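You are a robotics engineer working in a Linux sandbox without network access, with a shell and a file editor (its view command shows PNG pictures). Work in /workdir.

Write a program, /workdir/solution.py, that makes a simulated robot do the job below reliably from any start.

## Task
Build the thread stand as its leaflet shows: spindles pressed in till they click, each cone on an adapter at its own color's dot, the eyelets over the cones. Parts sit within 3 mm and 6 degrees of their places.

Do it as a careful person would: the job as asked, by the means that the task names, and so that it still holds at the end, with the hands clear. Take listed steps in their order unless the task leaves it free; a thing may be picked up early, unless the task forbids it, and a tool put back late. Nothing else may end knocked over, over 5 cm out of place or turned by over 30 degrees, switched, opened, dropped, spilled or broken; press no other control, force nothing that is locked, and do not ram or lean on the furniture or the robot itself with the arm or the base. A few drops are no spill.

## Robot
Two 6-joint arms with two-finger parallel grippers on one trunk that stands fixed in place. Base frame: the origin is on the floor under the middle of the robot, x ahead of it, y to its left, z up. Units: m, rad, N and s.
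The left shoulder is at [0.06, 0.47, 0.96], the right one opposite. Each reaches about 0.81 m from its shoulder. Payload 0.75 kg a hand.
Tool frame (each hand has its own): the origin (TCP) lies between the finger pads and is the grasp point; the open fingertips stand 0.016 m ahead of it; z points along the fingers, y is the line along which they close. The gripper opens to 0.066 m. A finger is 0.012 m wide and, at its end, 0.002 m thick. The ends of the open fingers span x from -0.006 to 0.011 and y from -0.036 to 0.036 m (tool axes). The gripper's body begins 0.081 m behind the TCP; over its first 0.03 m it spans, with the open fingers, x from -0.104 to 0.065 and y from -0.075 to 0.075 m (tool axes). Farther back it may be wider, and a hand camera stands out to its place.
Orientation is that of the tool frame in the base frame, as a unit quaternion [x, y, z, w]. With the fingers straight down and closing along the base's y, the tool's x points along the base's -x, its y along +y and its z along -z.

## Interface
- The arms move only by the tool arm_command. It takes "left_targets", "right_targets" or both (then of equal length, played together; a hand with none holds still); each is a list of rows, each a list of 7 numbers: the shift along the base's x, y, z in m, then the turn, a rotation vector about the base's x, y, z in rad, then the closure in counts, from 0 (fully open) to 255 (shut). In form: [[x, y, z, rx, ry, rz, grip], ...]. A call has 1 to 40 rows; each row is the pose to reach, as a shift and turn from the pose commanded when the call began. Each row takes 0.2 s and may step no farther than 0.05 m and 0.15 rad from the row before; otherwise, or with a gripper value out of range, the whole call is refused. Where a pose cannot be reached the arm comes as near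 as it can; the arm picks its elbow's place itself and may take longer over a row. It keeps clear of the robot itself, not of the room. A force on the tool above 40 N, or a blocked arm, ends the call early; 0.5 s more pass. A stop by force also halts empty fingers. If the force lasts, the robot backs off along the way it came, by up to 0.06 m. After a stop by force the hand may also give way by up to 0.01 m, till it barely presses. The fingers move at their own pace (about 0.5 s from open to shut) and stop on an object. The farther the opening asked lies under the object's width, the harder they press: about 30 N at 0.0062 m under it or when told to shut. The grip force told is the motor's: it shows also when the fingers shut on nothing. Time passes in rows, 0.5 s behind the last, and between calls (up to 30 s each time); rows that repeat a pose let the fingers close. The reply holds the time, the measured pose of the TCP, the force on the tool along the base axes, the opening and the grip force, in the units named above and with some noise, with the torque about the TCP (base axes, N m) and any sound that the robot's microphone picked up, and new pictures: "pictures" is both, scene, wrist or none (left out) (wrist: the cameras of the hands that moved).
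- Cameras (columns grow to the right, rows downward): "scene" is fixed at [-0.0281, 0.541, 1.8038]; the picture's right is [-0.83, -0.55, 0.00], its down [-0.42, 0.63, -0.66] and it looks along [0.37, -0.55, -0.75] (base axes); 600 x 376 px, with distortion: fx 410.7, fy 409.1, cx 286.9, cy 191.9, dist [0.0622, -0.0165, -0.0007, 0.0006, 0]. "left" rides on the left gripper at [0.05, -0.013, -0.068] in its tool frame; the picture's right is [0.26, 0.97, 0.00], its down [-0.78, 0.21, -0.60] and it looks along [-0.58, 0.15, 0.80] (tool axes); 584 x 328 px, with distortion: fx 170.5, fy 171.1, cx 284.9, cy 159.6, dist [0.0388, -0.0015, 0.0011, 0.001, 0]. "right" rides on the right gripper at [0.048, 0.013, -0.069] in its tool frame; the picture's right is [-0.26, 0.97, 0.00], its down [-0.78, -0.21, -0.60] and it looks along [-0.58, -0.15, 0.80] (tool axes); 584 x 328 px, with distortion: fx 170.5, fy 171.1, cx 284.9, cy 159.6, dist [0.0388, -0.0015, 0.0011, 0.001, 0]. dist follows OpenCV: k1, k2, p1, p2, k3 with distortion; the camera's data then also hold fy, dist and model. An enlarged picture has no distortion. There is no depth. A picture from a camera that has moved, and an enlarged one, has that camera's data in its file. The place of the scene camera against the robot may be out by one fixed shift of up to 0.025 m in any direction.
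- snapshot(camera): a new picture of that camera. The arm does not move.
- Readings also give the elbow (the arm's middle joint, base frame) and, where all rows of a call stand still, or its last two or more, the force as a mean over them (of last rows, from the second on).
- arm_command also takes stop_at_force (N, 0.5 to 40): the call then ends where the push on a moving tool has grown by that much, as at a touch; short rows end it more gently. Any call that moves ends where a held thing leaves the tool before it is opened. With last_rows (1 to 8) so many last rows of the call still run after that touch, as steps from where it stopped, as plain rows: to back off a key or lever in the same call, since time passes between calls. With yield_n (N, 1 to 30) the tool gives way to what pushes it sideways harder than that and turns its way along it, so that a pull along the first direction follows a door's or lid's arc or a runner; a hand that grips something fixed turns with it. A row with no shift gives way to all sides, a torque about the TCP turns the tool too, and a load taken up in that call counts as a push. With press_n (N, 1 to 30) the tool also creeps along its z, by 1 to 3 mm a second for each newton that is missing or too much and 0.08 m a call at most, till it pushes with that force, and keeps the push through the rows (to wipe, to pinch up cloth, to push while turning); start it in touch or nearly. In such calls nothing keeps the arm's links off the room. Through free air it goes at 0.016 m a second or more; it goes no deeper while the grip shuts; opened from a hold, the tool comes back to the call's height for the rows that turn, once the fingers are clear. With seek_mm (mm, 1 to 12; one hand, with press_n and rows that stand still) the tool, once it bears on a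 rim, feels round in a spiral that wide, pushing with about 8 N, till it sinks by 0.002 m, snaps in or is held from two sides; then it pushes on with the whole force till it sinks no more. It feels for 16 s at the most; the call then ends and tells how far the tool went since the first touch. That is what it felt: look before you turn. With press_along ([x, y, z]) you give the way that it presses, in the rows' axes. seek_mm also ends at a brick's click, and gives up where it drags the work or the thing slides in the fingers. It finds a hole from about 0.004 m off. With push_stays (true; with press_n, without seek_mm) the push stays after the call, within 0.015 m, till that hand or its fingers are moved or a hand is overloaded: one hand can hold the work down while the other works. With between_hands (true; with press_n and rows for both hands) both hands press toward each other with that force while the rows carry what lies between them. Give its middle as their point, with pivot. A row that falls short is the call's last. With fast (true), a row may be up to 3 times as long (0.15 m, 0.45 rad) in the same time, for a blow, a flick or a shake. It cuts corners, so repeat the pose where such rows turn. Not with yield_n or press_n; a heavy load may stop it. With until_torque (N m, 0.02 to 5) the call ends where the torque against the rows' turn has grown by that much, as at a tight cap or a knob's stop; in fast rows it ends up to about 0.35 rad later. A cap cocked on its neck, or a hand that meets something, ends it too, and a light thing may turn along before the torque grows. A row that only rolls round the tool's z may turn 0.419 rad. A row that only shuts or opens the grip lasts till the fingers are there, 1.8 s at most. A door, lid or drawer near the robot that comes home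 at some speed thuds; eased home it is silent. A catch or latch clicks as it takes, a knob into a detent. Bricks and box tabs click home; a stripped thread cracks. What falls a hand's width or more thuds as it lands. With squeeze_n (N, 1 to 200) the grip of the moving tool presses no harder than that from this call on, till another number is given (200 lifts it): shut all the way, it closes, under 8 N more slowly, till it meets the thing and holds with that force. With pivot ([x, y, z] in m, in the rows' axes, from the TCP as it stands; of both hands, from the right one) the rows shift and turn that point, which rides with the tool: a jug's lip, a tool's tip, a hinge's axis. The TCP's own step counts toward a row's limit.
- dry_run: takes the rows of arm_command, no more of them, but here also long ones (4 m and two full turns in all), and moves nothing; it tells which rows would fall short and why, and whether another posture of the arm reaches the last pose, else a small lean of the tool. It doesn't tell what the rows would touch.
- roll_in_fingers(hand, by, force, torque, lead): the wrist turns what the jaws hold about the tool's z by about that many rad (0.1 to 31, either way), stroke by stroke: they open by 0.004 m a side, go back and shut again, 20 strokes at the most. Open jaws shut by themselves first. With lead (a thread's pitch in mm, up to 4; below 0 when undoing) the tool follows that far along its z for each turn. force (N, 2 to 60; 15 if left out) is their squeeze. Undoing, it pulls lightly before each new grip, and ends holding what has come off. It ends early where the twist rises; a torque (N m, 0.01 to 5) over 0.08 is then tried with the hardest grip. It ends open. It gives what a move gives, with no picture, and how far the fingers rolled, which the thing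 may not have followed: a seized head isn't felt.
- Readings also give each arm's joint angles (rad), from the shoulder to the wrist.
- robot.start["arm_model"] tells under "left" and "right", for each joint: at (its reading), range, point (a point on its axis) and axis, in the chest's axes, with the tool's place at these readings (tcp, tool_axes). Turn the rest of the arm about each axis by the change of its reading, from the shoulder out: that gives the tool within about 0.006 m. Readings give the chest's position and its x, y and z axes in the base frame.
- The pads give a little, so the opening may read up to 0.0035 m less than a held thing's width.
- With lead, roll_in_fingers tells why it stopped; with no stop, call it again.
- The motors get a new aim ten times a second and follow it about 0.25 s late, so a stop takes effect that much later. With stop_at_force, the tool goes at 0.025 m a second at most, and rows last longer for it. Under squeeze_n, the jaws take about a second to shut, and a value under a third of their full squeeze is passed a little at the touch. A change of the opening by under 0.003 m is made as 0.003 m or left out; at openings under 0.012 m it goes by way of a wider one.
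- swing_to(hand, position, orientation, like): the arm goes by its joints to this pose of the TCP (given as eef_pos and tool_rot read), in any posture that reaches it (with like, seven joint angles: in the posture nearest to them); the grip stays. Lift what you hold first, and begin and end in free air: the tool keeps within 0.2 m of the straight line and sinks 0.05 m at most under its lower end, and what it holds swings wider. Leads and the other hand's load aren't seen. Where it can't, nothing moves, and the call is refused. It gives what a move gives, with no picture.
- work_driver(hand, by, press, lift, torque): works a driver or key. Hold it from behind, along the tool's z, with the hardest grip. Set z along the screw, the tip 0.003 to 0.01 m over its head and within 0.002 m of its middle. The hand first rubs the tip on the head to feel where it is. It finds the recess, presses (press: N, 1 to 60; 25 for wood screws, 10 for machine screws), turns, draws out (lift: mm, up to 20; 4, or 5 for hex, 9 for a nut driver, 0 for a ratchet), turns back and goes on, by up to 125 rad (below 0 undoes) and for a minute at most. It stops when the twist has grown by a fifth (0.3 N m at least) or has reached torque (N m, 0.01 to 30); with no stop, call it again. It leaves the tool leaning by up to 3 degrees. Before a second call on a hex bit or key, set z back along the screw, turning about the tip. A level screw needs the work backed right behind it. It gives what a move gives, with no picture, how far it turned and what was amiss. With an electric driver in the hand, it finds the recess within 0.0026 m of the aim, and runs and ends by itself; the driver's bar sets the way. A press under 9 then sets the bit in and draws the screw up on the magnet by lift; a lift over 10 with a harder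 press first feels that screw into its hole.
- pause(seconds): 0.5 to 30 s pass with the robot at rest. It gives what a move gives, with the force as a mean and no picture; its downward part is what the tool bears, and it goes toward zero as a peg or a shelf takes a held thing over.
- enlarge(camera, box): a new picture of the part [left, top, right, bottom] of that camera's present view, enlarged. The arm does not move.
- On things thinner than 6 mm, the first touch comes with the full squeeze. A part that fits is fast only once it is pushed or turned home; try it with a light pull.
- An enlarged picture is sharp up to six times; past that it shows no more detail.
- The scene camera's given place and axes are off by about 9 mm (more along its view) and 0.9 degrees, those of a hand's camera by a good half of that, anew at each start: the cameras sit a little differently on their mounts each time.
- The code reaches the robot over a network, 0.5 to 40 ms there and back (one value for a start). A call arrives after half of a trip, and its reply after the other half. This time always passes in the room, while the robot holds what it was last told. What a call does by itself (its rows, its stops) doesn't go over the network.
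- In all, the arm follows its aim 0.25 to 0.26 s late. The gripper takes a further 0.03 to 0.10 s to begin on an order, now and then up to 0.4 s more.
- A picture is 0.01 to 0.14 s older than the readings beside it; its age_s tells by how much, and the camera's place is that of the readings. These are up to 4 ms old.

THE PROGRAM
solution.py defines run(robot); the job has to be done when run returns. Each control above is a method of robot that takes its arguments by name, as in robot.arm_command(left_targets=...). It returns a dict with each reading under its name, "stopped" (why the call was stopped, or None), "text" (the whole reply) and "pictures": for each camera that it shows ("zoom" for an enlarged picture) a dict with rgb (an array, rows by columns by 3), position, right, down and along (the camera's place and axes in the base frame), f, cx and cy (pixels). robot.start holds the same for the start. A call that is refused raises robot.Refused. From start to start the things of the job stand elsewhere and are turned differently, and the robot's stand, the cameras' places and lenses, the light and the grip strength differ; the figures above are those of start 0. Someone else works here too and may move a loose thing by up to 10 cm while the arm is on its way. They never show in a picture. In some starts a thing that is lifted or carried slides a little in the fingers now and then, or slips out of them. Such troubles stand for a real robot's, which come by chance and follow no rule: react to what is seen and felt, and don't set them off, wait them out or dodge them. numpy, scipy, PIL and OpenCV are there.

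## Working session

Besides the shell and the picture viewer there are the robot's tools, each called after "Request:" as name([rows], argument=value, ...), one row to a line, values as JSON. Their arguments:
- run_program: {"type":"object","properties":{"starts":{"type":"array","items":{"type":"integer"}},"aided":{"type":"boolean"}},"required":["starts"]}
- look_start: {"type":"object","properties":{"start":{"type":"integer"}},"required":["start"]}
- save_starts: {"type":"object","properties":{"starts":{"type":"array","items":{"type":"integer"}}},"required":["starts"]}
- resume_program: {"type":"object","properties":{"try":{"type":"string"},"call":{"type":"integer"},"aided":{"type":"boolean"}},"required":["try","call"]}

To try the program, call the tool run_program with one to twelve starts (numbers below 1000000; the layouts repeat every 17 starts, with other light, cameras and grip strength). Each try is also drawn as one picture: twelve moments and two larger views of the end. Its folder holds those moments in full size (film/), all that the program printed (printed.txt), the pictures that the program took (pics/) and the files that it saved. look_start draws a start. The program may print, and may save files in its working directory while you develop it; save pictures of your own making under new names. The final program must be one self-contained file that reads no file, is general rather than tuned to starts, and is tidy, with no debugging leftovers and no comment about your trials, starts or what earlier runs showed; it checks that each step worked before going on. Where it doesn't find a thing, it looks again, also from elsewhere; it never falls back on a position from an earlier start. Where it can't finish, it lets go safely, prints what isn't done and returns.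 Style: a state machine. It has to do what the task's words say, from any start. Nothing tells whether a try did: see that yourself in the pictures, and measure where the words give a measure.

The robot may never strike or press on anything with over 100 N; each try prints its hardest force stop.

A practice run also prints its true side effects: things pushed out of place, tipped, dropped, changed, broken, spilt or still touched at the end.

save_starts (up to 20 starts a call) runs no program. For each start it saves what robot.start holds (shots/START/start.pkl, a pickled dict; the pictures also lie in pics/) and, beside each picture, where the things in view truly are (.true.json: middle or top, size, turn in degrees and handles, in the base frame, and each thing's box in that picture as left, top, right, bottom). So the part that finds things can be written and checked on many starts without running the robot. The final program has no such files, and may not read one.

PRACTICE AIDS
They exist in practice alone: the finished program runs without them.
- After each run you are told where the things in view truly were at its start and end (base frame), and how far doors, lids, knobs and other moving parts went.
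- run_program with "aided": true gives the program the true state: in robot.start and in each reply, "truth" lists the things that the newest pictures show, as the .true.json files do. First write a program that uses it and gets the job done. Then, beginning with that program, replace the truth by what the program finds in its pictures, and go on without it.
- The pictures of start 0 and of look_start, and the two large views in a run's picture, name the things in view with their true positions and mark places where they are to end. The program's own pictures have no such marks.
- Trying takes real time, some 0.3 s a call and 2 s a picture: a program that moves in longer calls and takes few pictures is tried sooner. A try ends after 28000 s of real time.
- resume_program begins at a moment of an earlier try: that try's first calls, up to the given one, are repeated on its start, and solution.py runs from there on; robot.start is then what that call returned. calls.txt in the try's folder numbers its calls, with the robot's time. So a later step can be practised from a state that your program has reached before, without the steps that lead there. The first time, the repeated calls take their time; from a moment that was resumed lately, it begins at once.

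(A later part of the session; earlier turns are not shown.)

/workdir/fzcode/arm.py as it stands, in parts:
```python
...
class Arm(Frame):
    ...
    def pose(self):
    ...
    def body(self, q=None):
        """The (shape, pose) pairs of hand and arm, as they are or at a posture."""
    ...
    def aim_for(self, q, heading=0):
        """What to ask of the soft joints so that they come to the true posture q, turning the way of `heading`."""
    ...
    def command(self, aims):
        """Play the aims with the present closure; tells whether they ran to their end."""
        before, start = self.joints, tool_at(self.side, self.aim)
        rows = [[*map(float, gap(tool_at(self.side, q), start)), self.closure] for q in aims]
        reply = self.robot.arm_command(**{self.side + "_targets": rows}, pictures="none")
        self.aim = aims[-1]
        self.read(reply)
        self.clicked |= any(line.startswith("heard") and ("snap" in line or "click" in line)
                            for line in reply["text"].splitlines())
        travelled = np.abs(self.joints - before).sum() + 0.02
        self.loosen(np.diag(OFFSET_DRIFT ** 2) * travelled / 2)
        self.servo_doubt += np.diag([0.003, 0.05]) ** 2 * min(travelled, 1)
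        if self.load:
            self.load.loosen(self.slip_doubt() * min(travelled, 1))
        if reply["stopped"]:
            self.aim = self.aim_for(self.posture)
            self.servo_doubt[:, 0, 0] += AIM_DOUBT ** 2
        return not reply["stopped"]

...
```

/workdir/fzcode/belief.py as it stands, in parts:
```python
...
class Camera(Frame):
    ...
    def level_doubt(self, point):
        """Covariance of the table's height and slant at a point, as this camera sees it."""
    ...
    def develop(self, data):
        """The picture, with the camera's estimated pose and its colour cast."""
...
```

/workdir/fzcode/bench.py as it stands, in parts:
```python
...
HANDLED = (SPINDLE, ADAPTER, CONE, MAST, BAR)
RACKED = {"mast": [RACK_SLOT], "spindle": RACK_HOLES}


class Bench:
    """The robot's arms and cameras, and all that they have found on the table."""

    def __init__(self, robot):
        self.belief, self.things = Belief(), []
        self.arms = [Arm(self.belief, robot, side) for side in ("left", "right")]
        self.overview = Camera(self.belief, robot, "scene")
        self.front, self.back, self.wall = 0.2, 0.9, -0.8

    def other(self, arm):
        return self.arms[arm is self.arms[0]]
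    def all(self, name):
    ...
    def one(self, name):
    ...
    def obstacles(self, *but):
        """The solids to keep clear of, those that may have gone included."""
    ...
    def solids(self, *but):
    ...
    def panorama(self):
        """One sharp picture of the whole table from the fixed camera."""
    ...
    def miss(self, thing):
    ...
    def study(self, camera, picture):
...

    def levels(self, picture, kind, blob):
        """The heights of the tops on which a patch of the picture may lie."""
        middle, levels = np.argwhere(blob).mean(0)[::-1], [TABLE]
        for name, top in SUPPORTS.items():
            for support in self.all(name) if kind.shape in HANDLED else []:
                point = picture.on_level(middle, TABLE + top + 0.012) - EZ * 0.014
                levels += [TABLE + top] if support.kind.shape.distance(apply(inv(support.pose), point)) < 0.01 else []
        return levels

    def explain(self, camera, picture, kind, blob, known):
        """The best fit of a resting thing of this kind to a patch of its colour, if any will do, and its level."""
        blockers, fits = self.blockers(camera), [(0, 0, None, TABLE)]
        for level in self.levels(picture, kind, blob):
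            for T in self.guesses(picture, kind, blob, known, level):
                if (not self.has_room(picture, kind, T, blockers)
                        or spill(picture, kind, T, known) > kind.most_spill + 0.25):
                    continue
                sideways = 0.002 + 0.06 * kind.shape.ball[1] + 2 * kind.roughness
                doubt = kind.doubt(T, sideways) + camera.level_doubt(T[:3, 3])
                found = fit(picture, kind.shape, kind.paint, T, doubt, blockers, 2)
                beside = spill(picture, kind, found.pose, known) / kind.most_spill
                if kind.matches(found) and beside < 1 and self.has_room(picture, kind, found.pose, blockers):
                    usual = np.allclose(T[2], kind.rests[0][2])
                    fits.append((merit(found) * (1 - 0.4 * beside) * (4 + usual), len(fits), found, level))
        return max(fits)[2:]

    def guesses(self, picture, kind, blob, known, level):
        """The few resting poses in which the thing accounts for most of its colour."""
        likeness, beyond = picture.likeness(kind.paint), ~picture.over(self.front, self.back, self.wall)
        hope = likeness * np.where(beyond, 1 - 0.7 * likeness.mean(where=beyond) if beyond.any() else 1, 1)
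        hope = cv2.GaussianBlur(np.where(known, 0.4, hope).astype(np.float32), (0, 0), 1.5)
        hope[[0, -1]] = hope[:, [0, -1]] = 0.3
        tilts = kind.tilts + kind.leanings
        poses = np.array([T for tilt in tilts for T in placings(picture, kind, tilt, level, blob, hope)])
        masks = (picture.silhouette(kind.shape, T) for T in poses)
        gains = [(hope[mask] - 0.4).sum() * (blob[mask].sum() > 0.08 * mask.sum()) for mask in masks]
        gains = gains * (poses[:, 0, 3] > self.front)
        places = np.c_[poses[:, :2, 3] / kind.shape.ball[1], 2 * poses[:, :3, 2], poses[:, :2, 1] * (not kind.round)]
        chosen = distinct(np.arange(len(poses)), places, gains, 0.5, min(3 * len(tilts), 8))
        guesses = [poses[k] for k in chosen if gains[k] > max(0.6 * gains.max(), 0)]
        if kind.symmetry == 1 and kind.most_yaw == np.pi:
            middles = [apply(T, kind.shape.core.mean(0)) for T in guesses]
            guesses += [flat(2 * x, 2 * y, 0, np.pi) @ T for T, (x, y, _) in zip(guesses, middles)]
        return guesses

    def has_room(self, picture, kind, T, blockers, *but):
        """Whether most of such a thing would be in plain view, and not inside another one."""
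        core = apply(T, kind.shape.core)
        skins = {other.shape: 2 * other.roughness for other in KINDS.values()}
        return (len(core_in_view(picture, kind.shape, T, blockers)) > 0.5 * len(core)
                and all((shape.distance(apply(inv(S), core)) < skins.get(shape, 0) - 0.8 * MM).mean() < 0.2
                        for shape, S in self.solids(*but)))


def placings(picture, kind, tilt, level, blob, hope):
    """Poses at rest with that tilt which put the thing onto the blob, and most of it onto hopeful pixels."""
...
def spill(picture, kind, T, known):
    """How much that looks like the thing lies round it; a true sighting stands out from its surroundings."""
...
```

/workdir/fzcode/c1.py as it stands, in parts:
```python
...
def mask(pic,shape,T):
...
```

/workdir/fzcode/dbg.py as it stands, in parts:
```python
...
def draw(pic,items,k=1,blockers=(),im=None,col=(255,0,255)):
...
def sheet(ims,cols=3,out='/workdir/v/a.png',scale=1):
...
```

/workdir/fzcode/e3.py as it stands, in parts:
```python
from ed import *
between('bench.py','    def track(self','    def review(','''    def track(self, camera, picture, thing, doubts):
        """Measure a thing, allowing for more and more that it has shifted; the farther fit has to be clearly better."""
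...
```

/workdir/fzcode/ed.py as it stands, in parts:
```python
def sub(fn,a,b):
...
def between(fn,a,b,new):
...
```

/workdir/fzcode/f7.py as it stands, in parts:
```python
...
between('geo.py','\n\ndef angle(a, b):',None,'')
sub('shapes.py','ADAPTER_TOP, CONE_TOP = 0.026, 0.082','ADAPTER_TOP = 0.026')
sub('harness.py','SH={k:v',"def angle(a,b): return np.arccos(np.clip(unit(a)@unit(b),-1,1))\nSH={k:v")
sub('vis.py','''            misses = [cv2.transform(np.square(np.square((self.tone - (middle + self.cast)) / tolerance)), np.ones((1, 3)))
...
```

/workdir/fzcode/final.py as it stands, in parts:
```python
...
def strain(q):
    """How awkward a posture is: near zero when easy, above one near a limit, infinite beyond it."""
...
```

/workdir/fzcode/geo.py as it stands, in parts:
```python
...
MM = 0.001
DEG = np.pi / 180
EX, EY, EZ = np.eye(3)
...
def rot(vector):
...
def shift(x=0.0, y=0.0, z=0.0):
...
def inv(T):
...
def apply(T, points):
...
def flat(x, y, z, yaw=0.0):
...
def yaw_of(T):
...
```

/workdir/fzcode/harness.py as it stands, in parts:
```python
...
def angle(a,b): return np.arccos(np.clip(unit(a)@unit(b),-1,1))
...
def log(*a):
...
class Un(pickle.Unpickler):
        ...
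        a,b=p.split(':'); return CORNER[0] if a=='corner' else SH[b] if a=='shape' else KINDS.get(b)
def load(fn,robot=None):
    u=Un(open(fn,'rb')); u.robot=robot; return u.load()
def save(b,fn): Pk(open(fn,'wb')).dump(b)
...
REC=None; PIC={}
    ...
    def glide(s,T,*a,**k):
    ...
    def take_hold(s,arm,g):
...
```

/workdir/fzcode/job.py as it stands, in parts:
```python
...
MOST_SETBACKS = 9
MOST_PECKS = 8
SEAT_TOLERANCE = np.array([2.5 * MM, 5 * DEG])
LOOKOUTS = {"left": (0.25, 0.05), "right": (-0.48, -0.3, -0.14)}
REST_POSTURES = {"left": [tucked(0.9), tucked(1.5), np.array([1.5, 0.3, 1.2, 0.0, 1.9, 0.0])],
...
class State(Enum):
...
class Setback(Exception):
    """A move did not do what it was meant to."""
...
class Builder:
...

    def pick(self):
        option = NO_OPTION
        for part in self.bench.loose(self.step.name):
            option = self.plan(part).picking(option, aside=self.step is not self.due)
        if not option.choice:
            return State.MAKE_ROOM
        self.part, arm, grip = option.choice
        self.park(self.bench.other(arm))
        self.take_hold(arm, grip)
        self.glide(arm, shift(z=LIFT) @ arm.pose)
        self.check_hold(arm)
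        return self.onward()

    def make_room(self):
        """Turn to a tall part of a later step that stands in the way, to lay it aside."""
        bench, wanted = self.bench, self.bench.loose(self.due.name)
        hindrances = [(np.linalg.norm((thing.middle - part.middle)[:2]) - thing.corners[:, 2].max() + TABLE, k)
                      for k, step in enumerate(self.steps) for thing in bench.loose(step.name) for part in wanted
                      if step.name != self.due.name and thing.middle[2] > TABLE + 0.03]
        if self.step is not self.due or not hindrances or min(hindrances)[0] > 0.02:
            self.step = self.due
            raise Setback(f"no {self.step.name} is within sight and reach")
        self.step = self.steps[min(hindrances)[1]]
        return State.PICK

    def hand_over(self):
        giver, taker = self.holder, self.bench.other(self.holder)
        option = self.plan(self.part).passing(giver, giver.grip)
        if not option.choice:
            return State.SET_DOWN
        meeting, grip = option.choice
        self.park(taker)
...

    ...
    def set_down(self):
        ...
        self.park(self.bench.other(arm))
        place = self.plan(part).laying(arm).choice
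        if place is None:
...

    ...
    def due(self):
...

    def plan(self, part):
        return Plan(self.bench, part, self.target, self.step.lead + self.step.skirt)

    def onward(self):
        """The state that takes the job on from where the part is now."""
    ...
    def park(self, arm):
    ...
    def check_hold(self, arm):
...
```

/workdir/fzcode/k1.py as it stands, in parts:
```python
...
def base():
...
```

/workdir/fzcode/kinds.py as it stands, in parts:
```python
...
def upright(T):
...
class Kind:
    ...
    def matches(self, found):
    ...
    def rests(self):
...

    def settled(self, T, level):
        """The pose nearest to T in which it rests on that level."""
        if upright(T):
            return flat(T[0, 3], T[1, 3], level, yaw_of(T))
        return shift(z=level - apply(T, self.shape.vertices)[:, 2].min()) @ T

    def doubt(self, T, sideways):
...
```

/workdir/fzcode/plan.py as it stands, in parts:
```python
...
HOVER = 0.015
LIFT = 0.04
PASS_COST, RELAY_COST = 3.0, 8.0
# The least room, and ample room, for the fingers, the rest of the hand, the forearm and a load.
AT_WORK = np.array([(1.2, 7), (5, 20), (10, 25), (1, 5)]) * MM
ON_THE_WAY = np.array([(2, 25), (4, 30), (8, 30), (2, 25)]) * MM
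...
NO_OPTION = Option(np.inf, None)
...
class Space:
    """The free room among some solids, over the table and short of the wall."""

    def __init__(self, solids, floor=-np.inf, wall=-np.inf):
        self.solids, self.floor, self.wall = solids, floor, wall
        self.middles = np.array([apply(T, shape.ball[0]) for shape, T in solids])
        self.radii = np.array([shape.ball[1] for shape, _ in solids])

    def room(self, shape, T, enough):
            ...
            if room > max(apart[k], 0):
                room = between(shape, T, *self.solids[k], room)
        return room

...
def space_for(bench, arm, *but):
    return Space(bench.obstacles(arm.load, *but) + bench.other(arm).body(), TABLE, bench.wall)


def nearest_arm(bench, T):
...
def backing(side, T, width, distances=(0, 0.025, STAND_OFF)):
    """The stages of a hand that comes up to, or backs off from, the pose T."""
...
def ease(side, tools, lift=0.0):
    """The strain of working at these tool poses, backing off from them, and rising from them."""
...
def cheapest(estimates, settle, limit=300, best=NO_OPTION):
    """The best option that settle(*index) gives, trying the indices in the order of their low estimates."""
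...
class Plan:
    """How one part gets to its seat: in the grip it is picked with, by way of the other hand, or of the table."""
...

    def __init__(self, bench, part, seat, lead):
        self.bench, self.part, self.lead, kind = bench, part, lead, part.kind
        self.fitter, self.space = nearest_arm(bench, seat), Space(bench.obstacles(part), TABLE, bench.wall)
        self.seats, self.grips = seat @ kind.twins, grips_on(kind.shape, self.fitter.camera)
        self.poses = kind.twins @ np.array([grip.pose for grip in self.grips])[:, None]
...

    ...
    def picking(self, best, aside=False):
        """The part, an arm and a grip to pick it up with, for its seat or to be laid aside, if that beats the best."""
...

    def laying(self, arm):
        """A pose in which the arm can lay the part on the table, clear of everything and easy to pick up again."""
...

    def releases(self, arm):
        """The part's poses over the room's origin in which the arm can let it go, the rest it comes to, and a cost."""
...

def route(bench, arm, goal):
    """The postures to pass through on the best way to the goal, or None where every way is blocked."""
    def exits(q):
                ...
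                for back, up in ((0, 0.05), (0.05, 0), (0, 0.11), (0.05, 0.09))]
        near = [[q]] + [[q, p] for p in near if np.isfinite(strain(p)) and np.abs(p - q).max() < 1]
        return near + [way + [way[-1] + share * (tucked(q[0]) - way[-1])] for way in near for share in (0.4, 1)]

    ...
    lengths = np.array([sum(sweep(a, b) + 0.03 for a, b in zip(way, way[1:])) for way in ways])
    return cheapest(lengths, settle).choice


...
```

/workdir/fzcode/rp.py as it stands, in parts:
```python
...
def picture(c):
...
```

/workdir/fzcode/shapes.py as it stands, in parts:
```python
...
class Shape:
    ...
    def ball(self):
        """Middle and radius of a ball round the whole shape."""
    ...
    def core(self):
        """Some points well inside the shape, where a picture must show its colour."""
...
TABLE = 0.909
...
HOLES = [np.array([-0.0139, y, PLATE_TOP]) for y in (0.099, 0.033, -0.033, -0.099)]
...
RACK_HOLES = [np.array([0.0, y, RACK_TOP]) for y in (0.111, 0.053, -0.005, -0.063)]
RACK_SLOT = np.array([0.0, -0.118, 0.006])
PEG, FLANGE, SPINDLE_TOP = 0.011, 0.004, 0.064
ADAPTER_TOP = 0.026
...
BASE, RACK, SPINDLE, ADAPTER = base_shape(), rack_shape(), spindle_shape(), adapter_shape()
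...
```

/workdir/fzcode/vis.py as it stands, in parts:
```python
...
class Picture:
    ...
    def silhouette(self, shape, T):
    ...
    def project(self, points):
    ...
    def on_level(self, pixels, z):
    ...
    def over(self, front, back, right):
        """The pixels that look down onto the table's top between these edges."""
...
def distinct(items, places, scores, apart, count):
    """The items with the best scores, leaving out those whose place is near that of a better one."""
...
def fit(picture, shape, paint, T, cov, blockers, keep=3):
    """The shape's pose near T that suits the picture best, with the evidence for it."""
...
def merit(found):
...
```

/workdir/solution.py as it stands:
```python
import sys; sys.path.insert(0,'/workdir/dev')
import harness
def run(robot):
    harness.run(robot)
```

```bash
cd /workdir/dev; mkdir -p ../bak/dev_036; cp geo.py kin.py shapes.py vis.py belief.py arm.py kinds.py bench.py plan.py job.py ../bak/dev_036/; cat ed.py
python - <<'E'
from ed import *
sub('bench.py','''RACKED = {"mast": [RACK_SLOT], "spindle": RACK_HOLES}
''','''RACKED = {"mast": [RACK_SLOT], "spindle": RACK_HOLES}
# How a spindle stands whose peg has caught in a hole: leaning till the rim of its flange bears.
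ASKEW = [flat(0, 0, 0, yaw) @ pose(rot(EY * lean)) @ shift(z=FLANGE_RADIUS * np.tan(lean))
         for lean in np.array([7, 15, 24]) * DEG for yaw in np.arange(0, 360, 20) * DEG]
''')
sub('shapes.py','PEG, FLANGE, SPINDLE_TOP = 0.011, 0.004, 0.064','PEG, FLANGE, FLANGE_RADIUS, SPINDLE_TOP = 0.011, 0.004, 0.018, 0.064')
sub('bench.py','''    def levels(self, picture, kind, blob):
        """The heights of the tops on which a patch of the picture may lie."""
        middle, levels = np.argwhere(blob).mean(0)[::-1], [TABLE]
''','''    def in_holes(self, picture, kind, blob):
        """The poses of a spindle that is caught in one of the holes near a patch of the picture."""
        holes = [base.pose @ shift(*hole) for base in self.all("base") for hole in HOLES]
        holes += [rack.pose @ twin @ shift(*hole) for rack in self.all("rack") for twin in rack.kind.twins
                  for hole in RACK_HOLES]
        middle = np.argwhere(blob).mean(0)[::-1]
        return [hole @ askew for hole in holes for askew in ASKEW if kind.shape is SPINDLE
                and np.linalg.norm(picture.on_level(middle, hole[2, 3] + 0.02) - hole[:3, 3]) < 0.04]

    def levels(self, picture, kind, blob):
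        """The heights of the tops on which a patch of the picture may lie."""
        middle, levels = np.argwhere(blob).mean(0)[::-1], [TABLE]
''')
between('bench.py','    def explain(','    def has_room(','''    def explain(self, camera, picture, kind, blob, known):
        """The best fit of a resting thing of this kind to a patch of its colour, if any will do, and its level."""
        blockers, fits = self.blockers(camera), [(0, 0, None, TABLE)]
        for T in self.guesses(picture, kind, blob, known):
            if self.has_room(picture, kind, T, blockers) and spill(picture, kind, T, known) < kind.most_spill + 0.25:
                sideways = 0.002 + 0.06 * kind.shape.ball[1] + 2 * kind.roughness
                doubt = kind.doubt(T, sideways) + camera.level_doubt(T[:3, 3])
                found = fit(picture, kind.shape, kind.paint, T, doubt, blockers, 2)
                beside = spill(picture, kind, found.pose, known) / kind.most_spill
                if kind.matches(found) and beside < 1 and self.has_room(picture, kind, found.pose, blockers):
                    usual = np.allclose(T[2], kind.rests[0][2])
                    fits.append((merit(found) * (1 - 0.4 * beside) * (4 + usual), len(fits), found, kind.level(T)))
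        return max(fits)[2:]

    def guesses(self, picture, kind, blob, known):
        """For each top and for the holes, the few resting poses in which the thing accounts for most of its colour."""
        likeness, beyond = picture.likeness(kind.paint), ~picture.over(self.front, self.back, self.wall)
        hope = likeness * np.where(beyond, 1 - 0.7 * likeness.mean(where=beyond) if beyond.any() else 1, 1)
        hope = cv2.GaussianBlur(np.where(known, 0.4, hope).astype(np.float32), (0, 0), 1.5)
        hope[[0, -1]] = hope[:, [0, -1]] = 0.3
        tilts, guesses = kind.tilts + kind.leanings, []
        groups = [([T for tilt in tilts for T in placings(picture, kind, tilt, level, blob, hope)], 3 * len(tilts))
                  for level in self.levels(picture, kind, blob)] + [(self.in_holes(picture, kind, blob), 2)]
        for poses, count in ((np.array(poses), min(count, 8)) for poses, count in groups if poses):
            masks = (picture.silhouette(kind.shape, T) for T in poses)
            gains = [(hope[mask] - 0.4).sum() * (blob[mask].sum() > 0.08 * mask.sum()) for mask in masks]
            gains = gains * (poses[:, 0, 3] > self.front)
            places = np.c_[poses[:, :2, 3] / kind.shape.ball[1], 2 * poses[:, :3, 2], poses[:, :2, 1] * (not kind.round)]
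            chosen = distinct(np.arange(len(poses)), places, gains, 0.5, count)
            guesses += [poses[k] for k in chosen if gains[k] > max(0.6 * gains.max(), 0)]
        if kind.symmetry == 1 and kind.most_yaw == np.pi:
            middles = [apply(T, kind.shape.core.mean(0)) for T in guesses]
            guesses += [flat(2 * x, 2 * y, 0, np.pi) @ T for T, (x, y, _) in zip(guesses, middles)]
        return guesses

''')
sub('kinds.py','''    def settled(self, T, level):
        """The pose nearest to T in which it rests on that level."""
        if upright(T):
            return flat(T[0, 3], T[1, 3], level, yaw_of(T))
        return shift(z=level - apply(T, self.shape.vertices)[:, 2].min()) @ T
''','''    def level(self, T):
        """The level on which it rests in that pose."""
        return T[2, 3] if upright(T) else apply(T, self.shape.vertices)[:, 2].min()

    def settled(self, T, level):
        """The pose nearest to T in which it rests on that level."""
        return flat(T[0, 3], T[1, 3], level, yaw_of(T)) if upright(T) else shift(z=level - self.level(T)) @ T
''')
E
cat > a1.py <<'E'
from harness import *
import json
D='/workdir/runs/036_start306/pics/'
def data(n): f=glob.glob(D+f'{n:03d}_*.png')[0]; return dict(json.load(open(f[:-4]+'.json')),rgb=cv2.imread(f)[...,::-1])
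class R:
    q=list(range(56,63))
    def snapshot(s,camera,box=None): d=data(s.q.pop(0)); return {'pictures':{camera:d,'zoom':d}}
    enlarge=snapshot
B=load(sorted(glob.glob('/workdir/runs/037_start306/st/*PICK*'))[0],R()); b=B.bench
t=min(b.all('spindle'),key=lambda t:t.middle[1]); b.miss(t); ims=[]
def rep(cam,p):
    t0=time.process_time(); b.study(cam,p); print(cam.name,f'{time.process_time()-t0:.1f}s')
    for t in b.all('spindle'):
        if t.middle[1]<0: print('  ',(inv(b.one('base').pose@shift(*HOLES[0]))@t.pose)[:3,3]/MM,angle(t.pose[:3,2],EZ)/DEG,t.quality)
    p.pose=cam.pose; im=draw(p,[t.solid for t in b.all('spindle')]); c=p.project(apply(b.one('base').pose,HOLES[0])[None])[0].astype(int); ims.append(cv2.resize(im[max(c[1]-100,0):c[1]+100,max(c[0]-100,0):c[0]+100],(400,400)))
rep(b.overview,b.panorama())
a=b.arms[1]; a.camera_error=np.zeros(3); rep(a.camera,a.camera.develop(data(78)))
sheet(ims,2)
E
python a1.py
```

```text
def sub(fn,a,b):
    s=open(fn).read(); assert s.count(a)==1,(fn,a[:60],s.count(a)); open(fn,'w').write(s.replace(a,b))
def between(fn,a,b,new):
    s=open(fn).read(); assert s.count(a)==1,(fn,a,s.count(a)); i=s.index(a); j=s.index(b,i+1) if b else len(s); open(fn,'w').write(s[:i]+new+s[j:])
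scene 3.2s
   [-2.94 -1.14  7.21] 24.633032646435087 0.7820452165319195
right 0.4s
   [-3.06 -0.8   7.78] 24.641293411073963 0.7820452165319195
```

View /workdir/v/a.png

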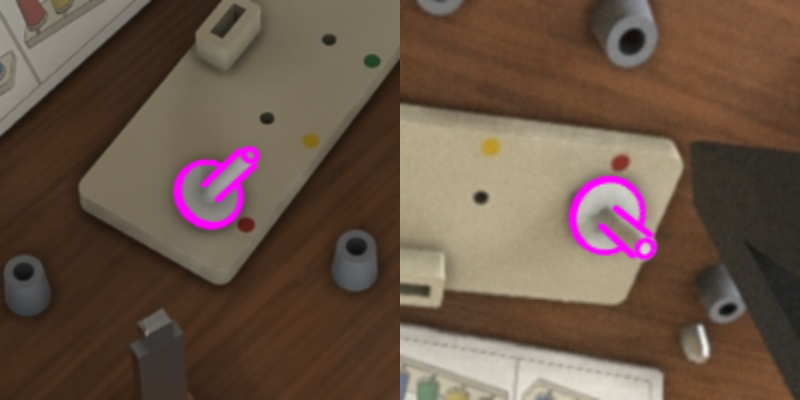

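```bash
cd /workdir/dev; python - <<'E'
from ed import *
sub('bench.py','''        self.front, self.back, self.wall = 0.2, 0.9, -0.8
''','''        self.front, self.back, self.wall = 0.2, 0.9, -0.8
        self.give = 0.0  # how far the fingers may shove a small, light thing
''')
sub('plan.py','''PASS_COST, RELAY_COST = 3.0, 8.0
''','''PASS_COST, RELAY_COST = 3.0, 8.0
LIGHT = (SPOOL, THIMBLE, ADAPTER)
''')
sub('plan.py','''    def __init__(self, solids, floor=-np.inf, wall=-np.inf):
        self.solids, self.floor, self.wall = solids, floor, wall
''','''    def __init__(self, solids, floor=-np.inf, wall=-np.inf, give=0.0):
        self.solids, self.floor, self.wall = solids, floor, wall
        self.gives = [give * (shape in LIGHT) for shape, _ in solids]
''')
sub('plan.py','''                room = between(shape, T, *self.solids[k], room)
''','''                room = between(shape, T, *self.solids[k], room - self.gives[k]) + self.gives[k]
''')
sub('plan.py','bench.other(arm).body(), TABLE, bench.wall)','bench.other(arm).body(), TABLE, bench.wall, bench.give)')
sub('plan.py','''    def __init__(self, bench, part, seat, lead):
        self.bench, self.part, self.lead, kind = bench, part, lead, part.kind
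        self.fitter, self.space = nearest_arm(bench, seat), Space(bench.obstacles(part), TABLE, bench.wall)
''','''    def __init__(self, bench, part, seat, lead, *but):
        self.bench, self.part, self.lead, kind = bench, part, lead, part.kind
        self.fitter = nearest_arm(bench, seat)
        self.space = Space(bench.obstacles(part, *but), TABLE, bench.wall, bench.give)
''')
between('plan.py','    def laying(','    def releases(','''    def laying(self, arm, shunned):
        """A pose in which the arm can lay the part on the table, clear of everything and easy to pick up again."""
        rng, bench, kind, best = np.random.default_rng(0), self.bench, self.part.kind, NO_OPTION
        low, high = (bench.front + 0.05, bench.wall + 0.12, 0, -np.pi), (bench.front + 0.3, 0.42, 0, np.pi)
        spots, beside = np.array([flat(*spot) for spot in rng.uniform(low, high, (5000, 4))]), Space(self.space.solids)

        def settle(k):
            room = beside.room(kind.shape, places[k], 0.05)
            if room < 0.015 or apply(places[k], kind.shape.vertices)[:, 0].min() < bench.front + 0.03:
                return NO_OPTION
            picker, grip, _ = regrips[later[:, k].argmin()]
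            stages = [*backing(arm.side, tools[k], arm.grip.opening),
                      *backing(picker.side, spots[k] @ grip.pose, grip.opening)]
            return 60 * (0.05 - room) + self.space.cost(stages), places[k]
        for poses, rest, cost in self.releases(arm):
            regrips = self.regrips(rest) if len(poses) and cost < best.cost else []
            if regrips:
                places = spots @ rng.choice(poses, len(spots))
                tools, middles = places @ arm.grip.pose, (places @ shift(*kind.shape.ball[0]))[:, :3, 3]
                later = np.array([ease(picker.side, spots @ grip.pose, LIFT) + cost for picker, grip, cost in regrips])
                rolls_off = (10 if upright(rest) else 50 + 5 * cost) * (bench.front + ROLL - middles[:, 0]).clip(0)
                hinders = sum(80 * (0.1 + kind.shape.ball[1] - np.linalg.norm(middles - thing.middle, axis=1)).clip(0)
                              for thing in shunned if thing is not self.part)
                estimates = cost + ease(arm.side, tools, LIFT) + later.min(0) + kind.round * rolls_off + hinders
                best = cheapest(estimates, settle, 3000, best)
        return best

''')
sub('plan.py','''LIFT = 0.04
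''','''LIFT = 0.04
ROLL = 0.17
''')
sub('plan.py','''        near = [[q]] + [[q, p] for p in near if np.isfinite(strain(p)) and np.abs(p - q).max() < 1]
''','''        near += list(q + np.eye(6)[[1, 0, 0, 4, 4]] * np.c_[[-0.2, -0.15, 0.15, -0.3, 0.3]] * devious)
        near = [[q]] + [[q, p] for p in near if np.isfinite(strain(p)) and 0 < np.abs(p - q).max() < 1]
''')
sub('plan.py','def route(bench, arm, goal):','def route(bench, arm, goal, devious=False):')
sub('plan.py','''    return cheapest(lengths, settle).choice
''','''    return cheapest(lengths, settle, len(ways)).choice or (None if devious else route(bench, arm, goal, True))
''')
between('job.py','    def pick(self):','    def hand_over(self):','''    def pick(self):
        choice = self.best_pick()
        if not choice:
            return State.MAKE_ROOM
        self.part, arm, grip = choice
        self.park(self.bench.other(arm))
        self.take_hold(arm, grip)
        self.glide(arm, shift(z=LIFT) @ arm.pose)
        self.bench.give = 0.0
        self.check_hold(arm)
        return self.onward()

    def make_room(self):
        """Turn to a tall part of a later step that stands in the way, to lay it aside; else shove a small thing."""
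        bench, wanted = self.bench, self.bench.loose(self.due.name)
        hindrances = [(step, thing) for step in self.steps if step.name != self.due.name
                      for thing in bench.loose(step.name) if thing.middle[2] > TABLE + 0.03
                      and any(np.linalg.norm(thing.middle - part.middle) < 0.2 for part in wanted)]
        for bench.give in (0.0, MOST_SHOVE) if self.step is self.due else ():
            if bench.give and self.best_pick():
                return State.PICK
            for step, thing in hindrances:
                if self.best_pick(thing):
                    self.step = step
                    return State.PICK
        self.step, bench.give = self.due, 0.0
        raise Setback(f"no {self.step.name} is within sight and reach")

''')
sub('job.py','''MOST_PECKS = 8
''','''MOST_PECKS = 8
MOST_SHOVE = 9 * MM
''')
sub('job.py','self.plan(part).laying(arm).choice','self.plan(part).laying(arm, self.bench.loose(self.due.name)).choice')
sub('job.py','''    def plan(self, part):
        return Plan(self.bench, part, self.target, self.step.lead + self.step.skirt)
''','''    def plan(self, part, *but):
        return Plan(self.bench, part, self.target, self.step.lead + self.step.skirt, *but)

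    def best_pick(self, *but):
        """The part, arm and grip to go on with; a part that has dropped onto the base may cover a seat, and is first."""
        loose, base, option = self.bench.loose(self.step.name), self.bench.one("base"), NO_OPTION
        dropped = [part for part in loose if between(*base.solid, *part.solid, 4 * MM) < 4 * MM]
        for parts in (dropped, [part for part in loose if part not in dropped]):
            for part in () if option.choice else parts:
                option = self.plan(part, *but).picking(option, aside=self.step is not self.due)
        return option.choice
''')
sub('harness.py','''def load(fn,robot=None):
    u=Un(open(fn,'rb')); u.robot=robot; return u.load()''','''Bench.give=0.0
def load(fn,robot=None):
    u=Un(open(fn,'rb')); u.robot=robot; return u.load()''')
E
cat pp.sh; export OMP_NUM_THREADS=1; (for s in 4 8 12 5; do python fuzz.py $s $((s+1)); done > ../v/fa.txt 2>&1 &) ; for s in 16 29 27; do python fuzz.py $s $((s+1)); done > ../v/fb.txt 2>&1; sleep 20; grep -h "^###\|^spindle\|^cpu\|!!!\|Error" ../v/fa.txt ../v/fb.txt | cut -c1-260
```

```text
timeout 570 python paper.py "$@" > ../v/paper.txt; grep -v "^\(yellow\|green\|blue\|adapter\|red\)[^!L]*$" ../v/paper.txt | sed 's/ q\[[^]]*\]//; s/\(pick [0-9.]*\( [0-9]*s\)\? \)*\(pick [0-9.]*\( [0-9]*s\)\?\)/\3/' | cut -c1-260
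#### seed 4
spindle pick 5.7 pick 5.7 14s L:h24 w11/25 l105 c0.9 pass 2.3[ 0.13 -0.11  0.15] 3s R:h50 w11/25 l30 c1.4 seat 0.2 q[ 0.7 0.5 1.2 0.1 1. -0.2]
spindle pick 9.0 pick 7.3 28s L:h26 w11/25 l-60 c1.1 pass 3.2[0.08 0.11 0.1 ] R:h54 w11/25 l45 c1.9 seat 0.5 q[ 0.5 0.3 1.7 0.4 0.5 -0.6]
spindle pick 6.7 L:h2 w4/18 l90 c2.6 pass 1.3[ 0.1  -0.09  0.11] 6s R:h31 w11/25 l15 c0.5 seat 0.1 q[ 0.5 0.4 1.3 0.  1.2 -0.1]
spindle pick 9.7 pick 11.9 L:h102 w8/22 l-45 c2.1 LAY 10.0[0.51 0.4 ] yaw-168 pick 9.7 pick 9.7 L:h31 w11/25 l135 c2.4 pass 2.3[0.11 0.12 0.12] R:h50 w11/25 l0 c1.4 seat 0.0 q[ 0.4 0.5 1. -0.  1.6 0.1]
cpu 89
#### seed 8
spindle pick 5.7 3s L:h24 w11/25 l105 c0.9 pass 1.9[0.13 0.02 0.12] 3s R:h50 w11/25 l30 c1.3 seat 0.2 q[ 0.7 0.3 1.5 -0.  0.8 0.1]
spindle pick 6.5 pick 6.4 L:h2 w4/18 l90 c2.5 pass 1.6[0.17 0.02 0.11] 23s R:h40 w11/25 l30 c0.9 seat 0.2 q[ 0.5 0.2 1.6 0.1 0.7 -0.1]
spindle pick 5.5 L:h24 w11/25 l105 c0.9 pass 1.7[0.16 0.03 0.12] 3s R:h50 w11/25 l0 c1.4 seat 0.0 q[ 0.4 0.5 1.1 -0.  1.5 0.1]
spindle pick 6.4 pick 6.4 L:h2 w4/18 l90 c2.5 pass 1.6[0.17 0.02 0.11] 23s R:h40 w11/25 l30 c0.9 seat 0.2 q[ 0.3 0.1 1.8 0.1 0.7 -0.1]
cpu 84
#### seed 16
spindle pick 5.3 5s L:h26 w11/25 l105 c0.4 pass 2.4[0.18 0.04 0.12] 8s R:h50 w11/25 l15 c1.4 seat 0.1 q[ 0.7 0.6 1.  0.  1.3 -0. ]
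spindle pick 5.5 2s L:h16 w11/25 l-75 c0.7 pass 2.0[0.13 0.11 0.11] R:h50 w11/25 l15 c1.4 seat 0.1 q[ 0.6 0.4 1.2 0.  1.2 -0.2]
spindle pick 5.8 L:h24 w11/25 l105 c0.9 pass 2.1[0.19 0.05 0.14] 6s R:h50 w11/25 l0 c1.4 seat 0.0 q[ 0.5 0.5 1.1 -0.  1.5 0. ]
spindle pick 8.2 2s pick 8.2 L:h24 w11/25 l120 c1.7 pass 2.5[ 0.16 -0.02  0.16] 4s R:h45 w11/25 l0 c1.4 seat 0.0 q[ 0.4 0.4 1.3 -0.  1.4 -0.1]
cpu 66
#### seed 29
spindle pick 7.5 21s pick 5.6 L:h16 w11/25 l-75 c0.8 pass 2.0[0.11 0.11 0.11] R:h50 w11/25 l30 c1.4 seat 0.2 q[ 0.6 0.6 1.  0.  1. -0. ]
spindle pick 7.1 L:h54 w11/25 l60 c2.0 pass 3.1[ 0.11 -0.05  0.13] R:h19 w11/25 l-45 c1.3 seat 0.6 q[ 0.8 0.6 1.3 -0.8 1.1 -1.6]
spindle pick 12.0 2s L:h2 w4/14 l90 c4.6 pass 1.5[ 0.07 -0.06  0.1 ] 20s R:h31 w11/25 l15 c0.6 seat 0.1 q[ 0.4 0.5 1.2 -0.  1.2 0.1]
spindle pick 10.5 pick 10.5 L:h2 w4/18 l90 c3.2 pass 1.5[ 0.09 -0.05  0.11] 14s R:h31 w11/25 l15 c0.6 seat 0.1 q[ 0.3 0.4 1.4 0.  1.1 -0. ]
cpu 87
#### seed 27
spindle pick 5.4 3s pick 3.3 pick 1.9 R:h24 w11/25 l45 c0.8 seat 0.6 q[ 0.5 0.2 1.8 0.9 0.7 -1.4]
spindle pick 5.4 pick 3.3 R:h35 w11/25 l-45 c1.6 seat 0.6 q[0.3 0.5 1.4 0.8 1.5 1.2]
spindle pick 5.4 L:h16 w11/25 l-75 c0.7 pass 2.0[ 0.19 -0.02  0.12] R:h50 w11/25 l30 c1.4 seat 0.2 q[ 0.4 -0.  2.  0.  0.7 -0.1]
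spindle pick 12.3 R:h22 w11/21 l120 c2.8 LAY 8.6[ 0.56 -0.38] yaw-25 pick 6.2 3s R:h34 w11/25 l-60 c1.4 seat 2.4 q[ 0.8 0.1 2.2 -1.3 1.1 -1. ]
cpu 43
```

```bash
cd /workdir/dev; python - <<'E'
from ed import *
sub('job.py','''        for bench.give in (0.0, MOST_SHOVE) if self.step is self.due else ():
            if bench.give and self.best_pick():
''','''        for give in SHOVES if self.step is self.due else ():
            bench.give = give
            if give and self.best_pick():
''')
sub('job.py','MOST_SHOVE = 9 * MM','SHOVES = (0.0, 5 * MM, 10 * MM)')
E
grep -h "^spindle\|^cpu\|!!!" ../v/fa.txt | tail -11 | cut -c1-200; cd ../runs; for f in 0[23]*/log.txt; do awk -v f=${f%/*} '/^== call/{s=$3" "$4" "$5" "$6} /held thing left/{print f, s, "|", $1,$2,$3, "row",$0 ~ /row/ ? substr($0,index($0,"stopped in row")+15,3):""}' $f; done; ls -d 0[23]* | wc -l
```

```text
spindle pick 5.7 pick 5.7 14s L:h24 w11/25 l105 c0.9 pass 2.3[ 0.13 -0.11  0.15] 3s R:h50 w11/25 l30 c1.4 seat 0.2 q[ 0.7 0.5 1.2 0.1 1. -0.2]
spindle pick 9.0 pick 7.3 28s L:h26 w11/25 l-60 c1.1 pass 3.2[0.08 0.11 0.1 ] R:h54 w11/25 l45 c1.9 seat 0.5 q[ 0.5 0.3 1.7 0.4 0.5 -0.6]
spindle pick 6.7 L:h2 w4/18 l90 c2.6 pass 1.3[ 0.1  -0.09  0.11] 6s R:h31 w11/25 l15 c0.5 seat 0.1 q[ 0.5 0.4 1.3 0.  1.2 -0.1]
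spindle pick 9.7 pick 11.9 L:h102 w8/22 l-45 c2.1 LAY 10.0[0.51 0.4 ] yaw-168 pick 9.7 pick 9.7 L:h31 w11/25 l135 c2.4 pass 2.3[0.11 0.12 0.12] R:h50 w11/25 l0 c1.4 seat 0.0 q[ 0.4 0.5 1. -0.  1.6 0.1
cpu 89
spindle pick 5.7 3s L:h24 w11/25 l105 c0.9 pass 1.9[0.13 0.02 0.12] 3s R:h50 w11/25 l30 c1.3 seat 0.2 q[ 0.7 0.3 1.5 -0.  0.8 0.1]
spindle pick 6.5 pick 6.4 L:h2 w4/18 l90 c2.5 pass 1.6[0.17 0.02 0.11] 23s R:h40 w11/25 l30 c0.9 seat 0.2 q[ 0.5 0.2 1.6 0.1 0.7 -0.1]
spindle pick 5.5 L:h24 w11/25 l105 c0.9 pass 1.7[0.16 0.03 0.12] 3s R:h50 w11/25 l0 c1.4 seat 0.0 q[ 0.4 0.5 1.1 -0.  1.5 0.1]
spindle pick 6.4 pick 6.4 L:h2 w4/18 l90 c2.5 pass 1.6[0.17 0.02 0.11] 23s R:h40 w11/25 l30 c0.9 seat 0.2 q[ 0.3 0.1 1.8 0.1 0.7 -0.1]
cpu 84
026_start173 754 SET_DOWN mast done | #757 r 10 row 6 (
026_start178 921 LINE_UP bar done | #922 r 24 row 11 
030_start171 66 PRESS_HOME spindle done | #76 r 4 row 4 (
030_start175 195 LINE_UP spindle done | #197 r 14 row 12 
032_start195 748 PICK mast done | #756 r 7 row 5 (
033_start189 328 LINE_UP adapter done | #329 r 14 row 5 (
034_start225 402 LINE_UP yellow cone | #403 r 16 row 5 (
034_start236 417 PICK yellow cone | #426 r 7 row 5 (
037_start309 389 PICK yellow cone | #398 r 7 row 7 (
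90
```

```bash
cd /workdir/dev; cat >> harness.py <<'E'
def inject(robot,p):
    """test only: let go of loads at random moments of a carry"""
    rng=np.random.default_rng(int(time.time()*1e3+os.getpid())%2**31); C0=Arm.command; T0=Arm.travel; G0=Arm.glide; on=[False]
    def command(s,aims):
        if on[0] and s.load and s.width>EMPTY and len(aims)>5 and rng.random()<p:
            n=int(rng.integers(3,len(aims)-1)); C0(s,aims[:n]); t=s.load
            m=f'#{REC.n} DROP {t.kind.name} {s.side} at {t.middle} row {n}/{len(aims)}'; print(m); log('!! '+m)
            s.closure=int(np.clip((OPEN-s.width-.012)*COUNTS_PER_M,0,SHUT)); C0(s,[aims[n]]*3); s.closure=SHUT; C0(s,[aims[n]]*3); s.aim=s.aim_for(s.posture); return False
        return C0(s,aims)
    def travel(s,way):
        on[0]=True; r=T0(s,way); on[0]=False; return r
    def glide(s,T,*a,**k):
        on[0]=abs(T[2,3]-s.pose[2,3]-LIFT)<1e-4; r=G0(s,T,*a,**k); on[0]=False; return r
    Arm.command=command; Arm.travel=travel; Arm.glide=glide
E
cat > sol_drop.py <<'E'
import sys; sys.path.insert(0,'/workdir/dev')
import harness
def run(robot):
    harness.inject(robot,0.13); harness.run(robot)
E
cp sol_drop.py ../solution.py; grep -h "^spindle\|^cpu\|!!!" ../v/fa.txt | tail -10 | cut -c1-200
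```

```text
spindle pick 5.7 pick 5.7 14s L:h24 w11/25 l105 c0.9 pass 2.3[ 0.13 -0.11  0.15] 3s R:h50 w11/25 l30 c1.4 seat 0.2 q[ 0.7 0.5 1.2 0.1 1. -0.2]
spindle pick 9.0 pick 7.3 28s L:h26 w11/25 l-60 c1.1 pass 3.2[0.08 0.11 0.1 ] R:h54 w11/25 l45 c1.9 seat 0.5 q[ 0.5 0.3 1.7 0.4 0.5 -0.6]
spindle pick 6.7 L:h2 w4/18 l90 c2.6 pass 1.3[ 0.1  -0.09  0.11] 6s R:h31 w11/25 l15 c0.5 seat 0.1 q[ 0.5 0.4 1.3 0.  1.2 -0.1]
spindle pick 9.7 pick 11.9 L:h102 w8/22 l-45 c2.1 LAY 10.0[0.51 0.4 ] yaw-168 pick 9.7 pick 9.7 L:h31 w11/25 l135 c2.4 pass 2.3[0.11 0.12 0.12] R:h50 w11/25 l0 c1.4 seat 0.0 q[ 0.4 0.5 1. -0.  1.6 0.1
cpu 89
spindle pick 5.7 3s L:h24 w11/25 l105 c0.9 pass 1.9[0.13 0.02 0.12] 3s R:h50 w11/25 l30 c1.3 seat 0.2 q[ 0.7 0.3 1.5 -0.  0.8 0.1]
spindle pick 6.5 pick 6.4 L:h2 w4/18 l90 c2.5 pass 1.6[0.17 0.02 0.11] 23s R:h40 w11/25 l30 c0.9 seat 0.2 q[ 0.5 0.2 1.6 0.1 0.7 -0.1]
spindle pick 5.5 L:h24 w11/25 l105 c0.9 pass 1.7[0.16 0.03 0.12] 3s R:h50 w11/25 l0 c1.4 seat 0.0 q[ 0.4 0.5 1.1 -0.  1.5 0.1]
spindle pick 6.4 pick 6.4 L:h2 w4/18 l90 c2.5 pass 1.6[0.17 0.02 0.11] 23s R:h40 w11/25 l30 c0.9 seat 0.2 q[ 0.3 0.1 1.8 0.1 0.7 -0.1]
cpu 84
```

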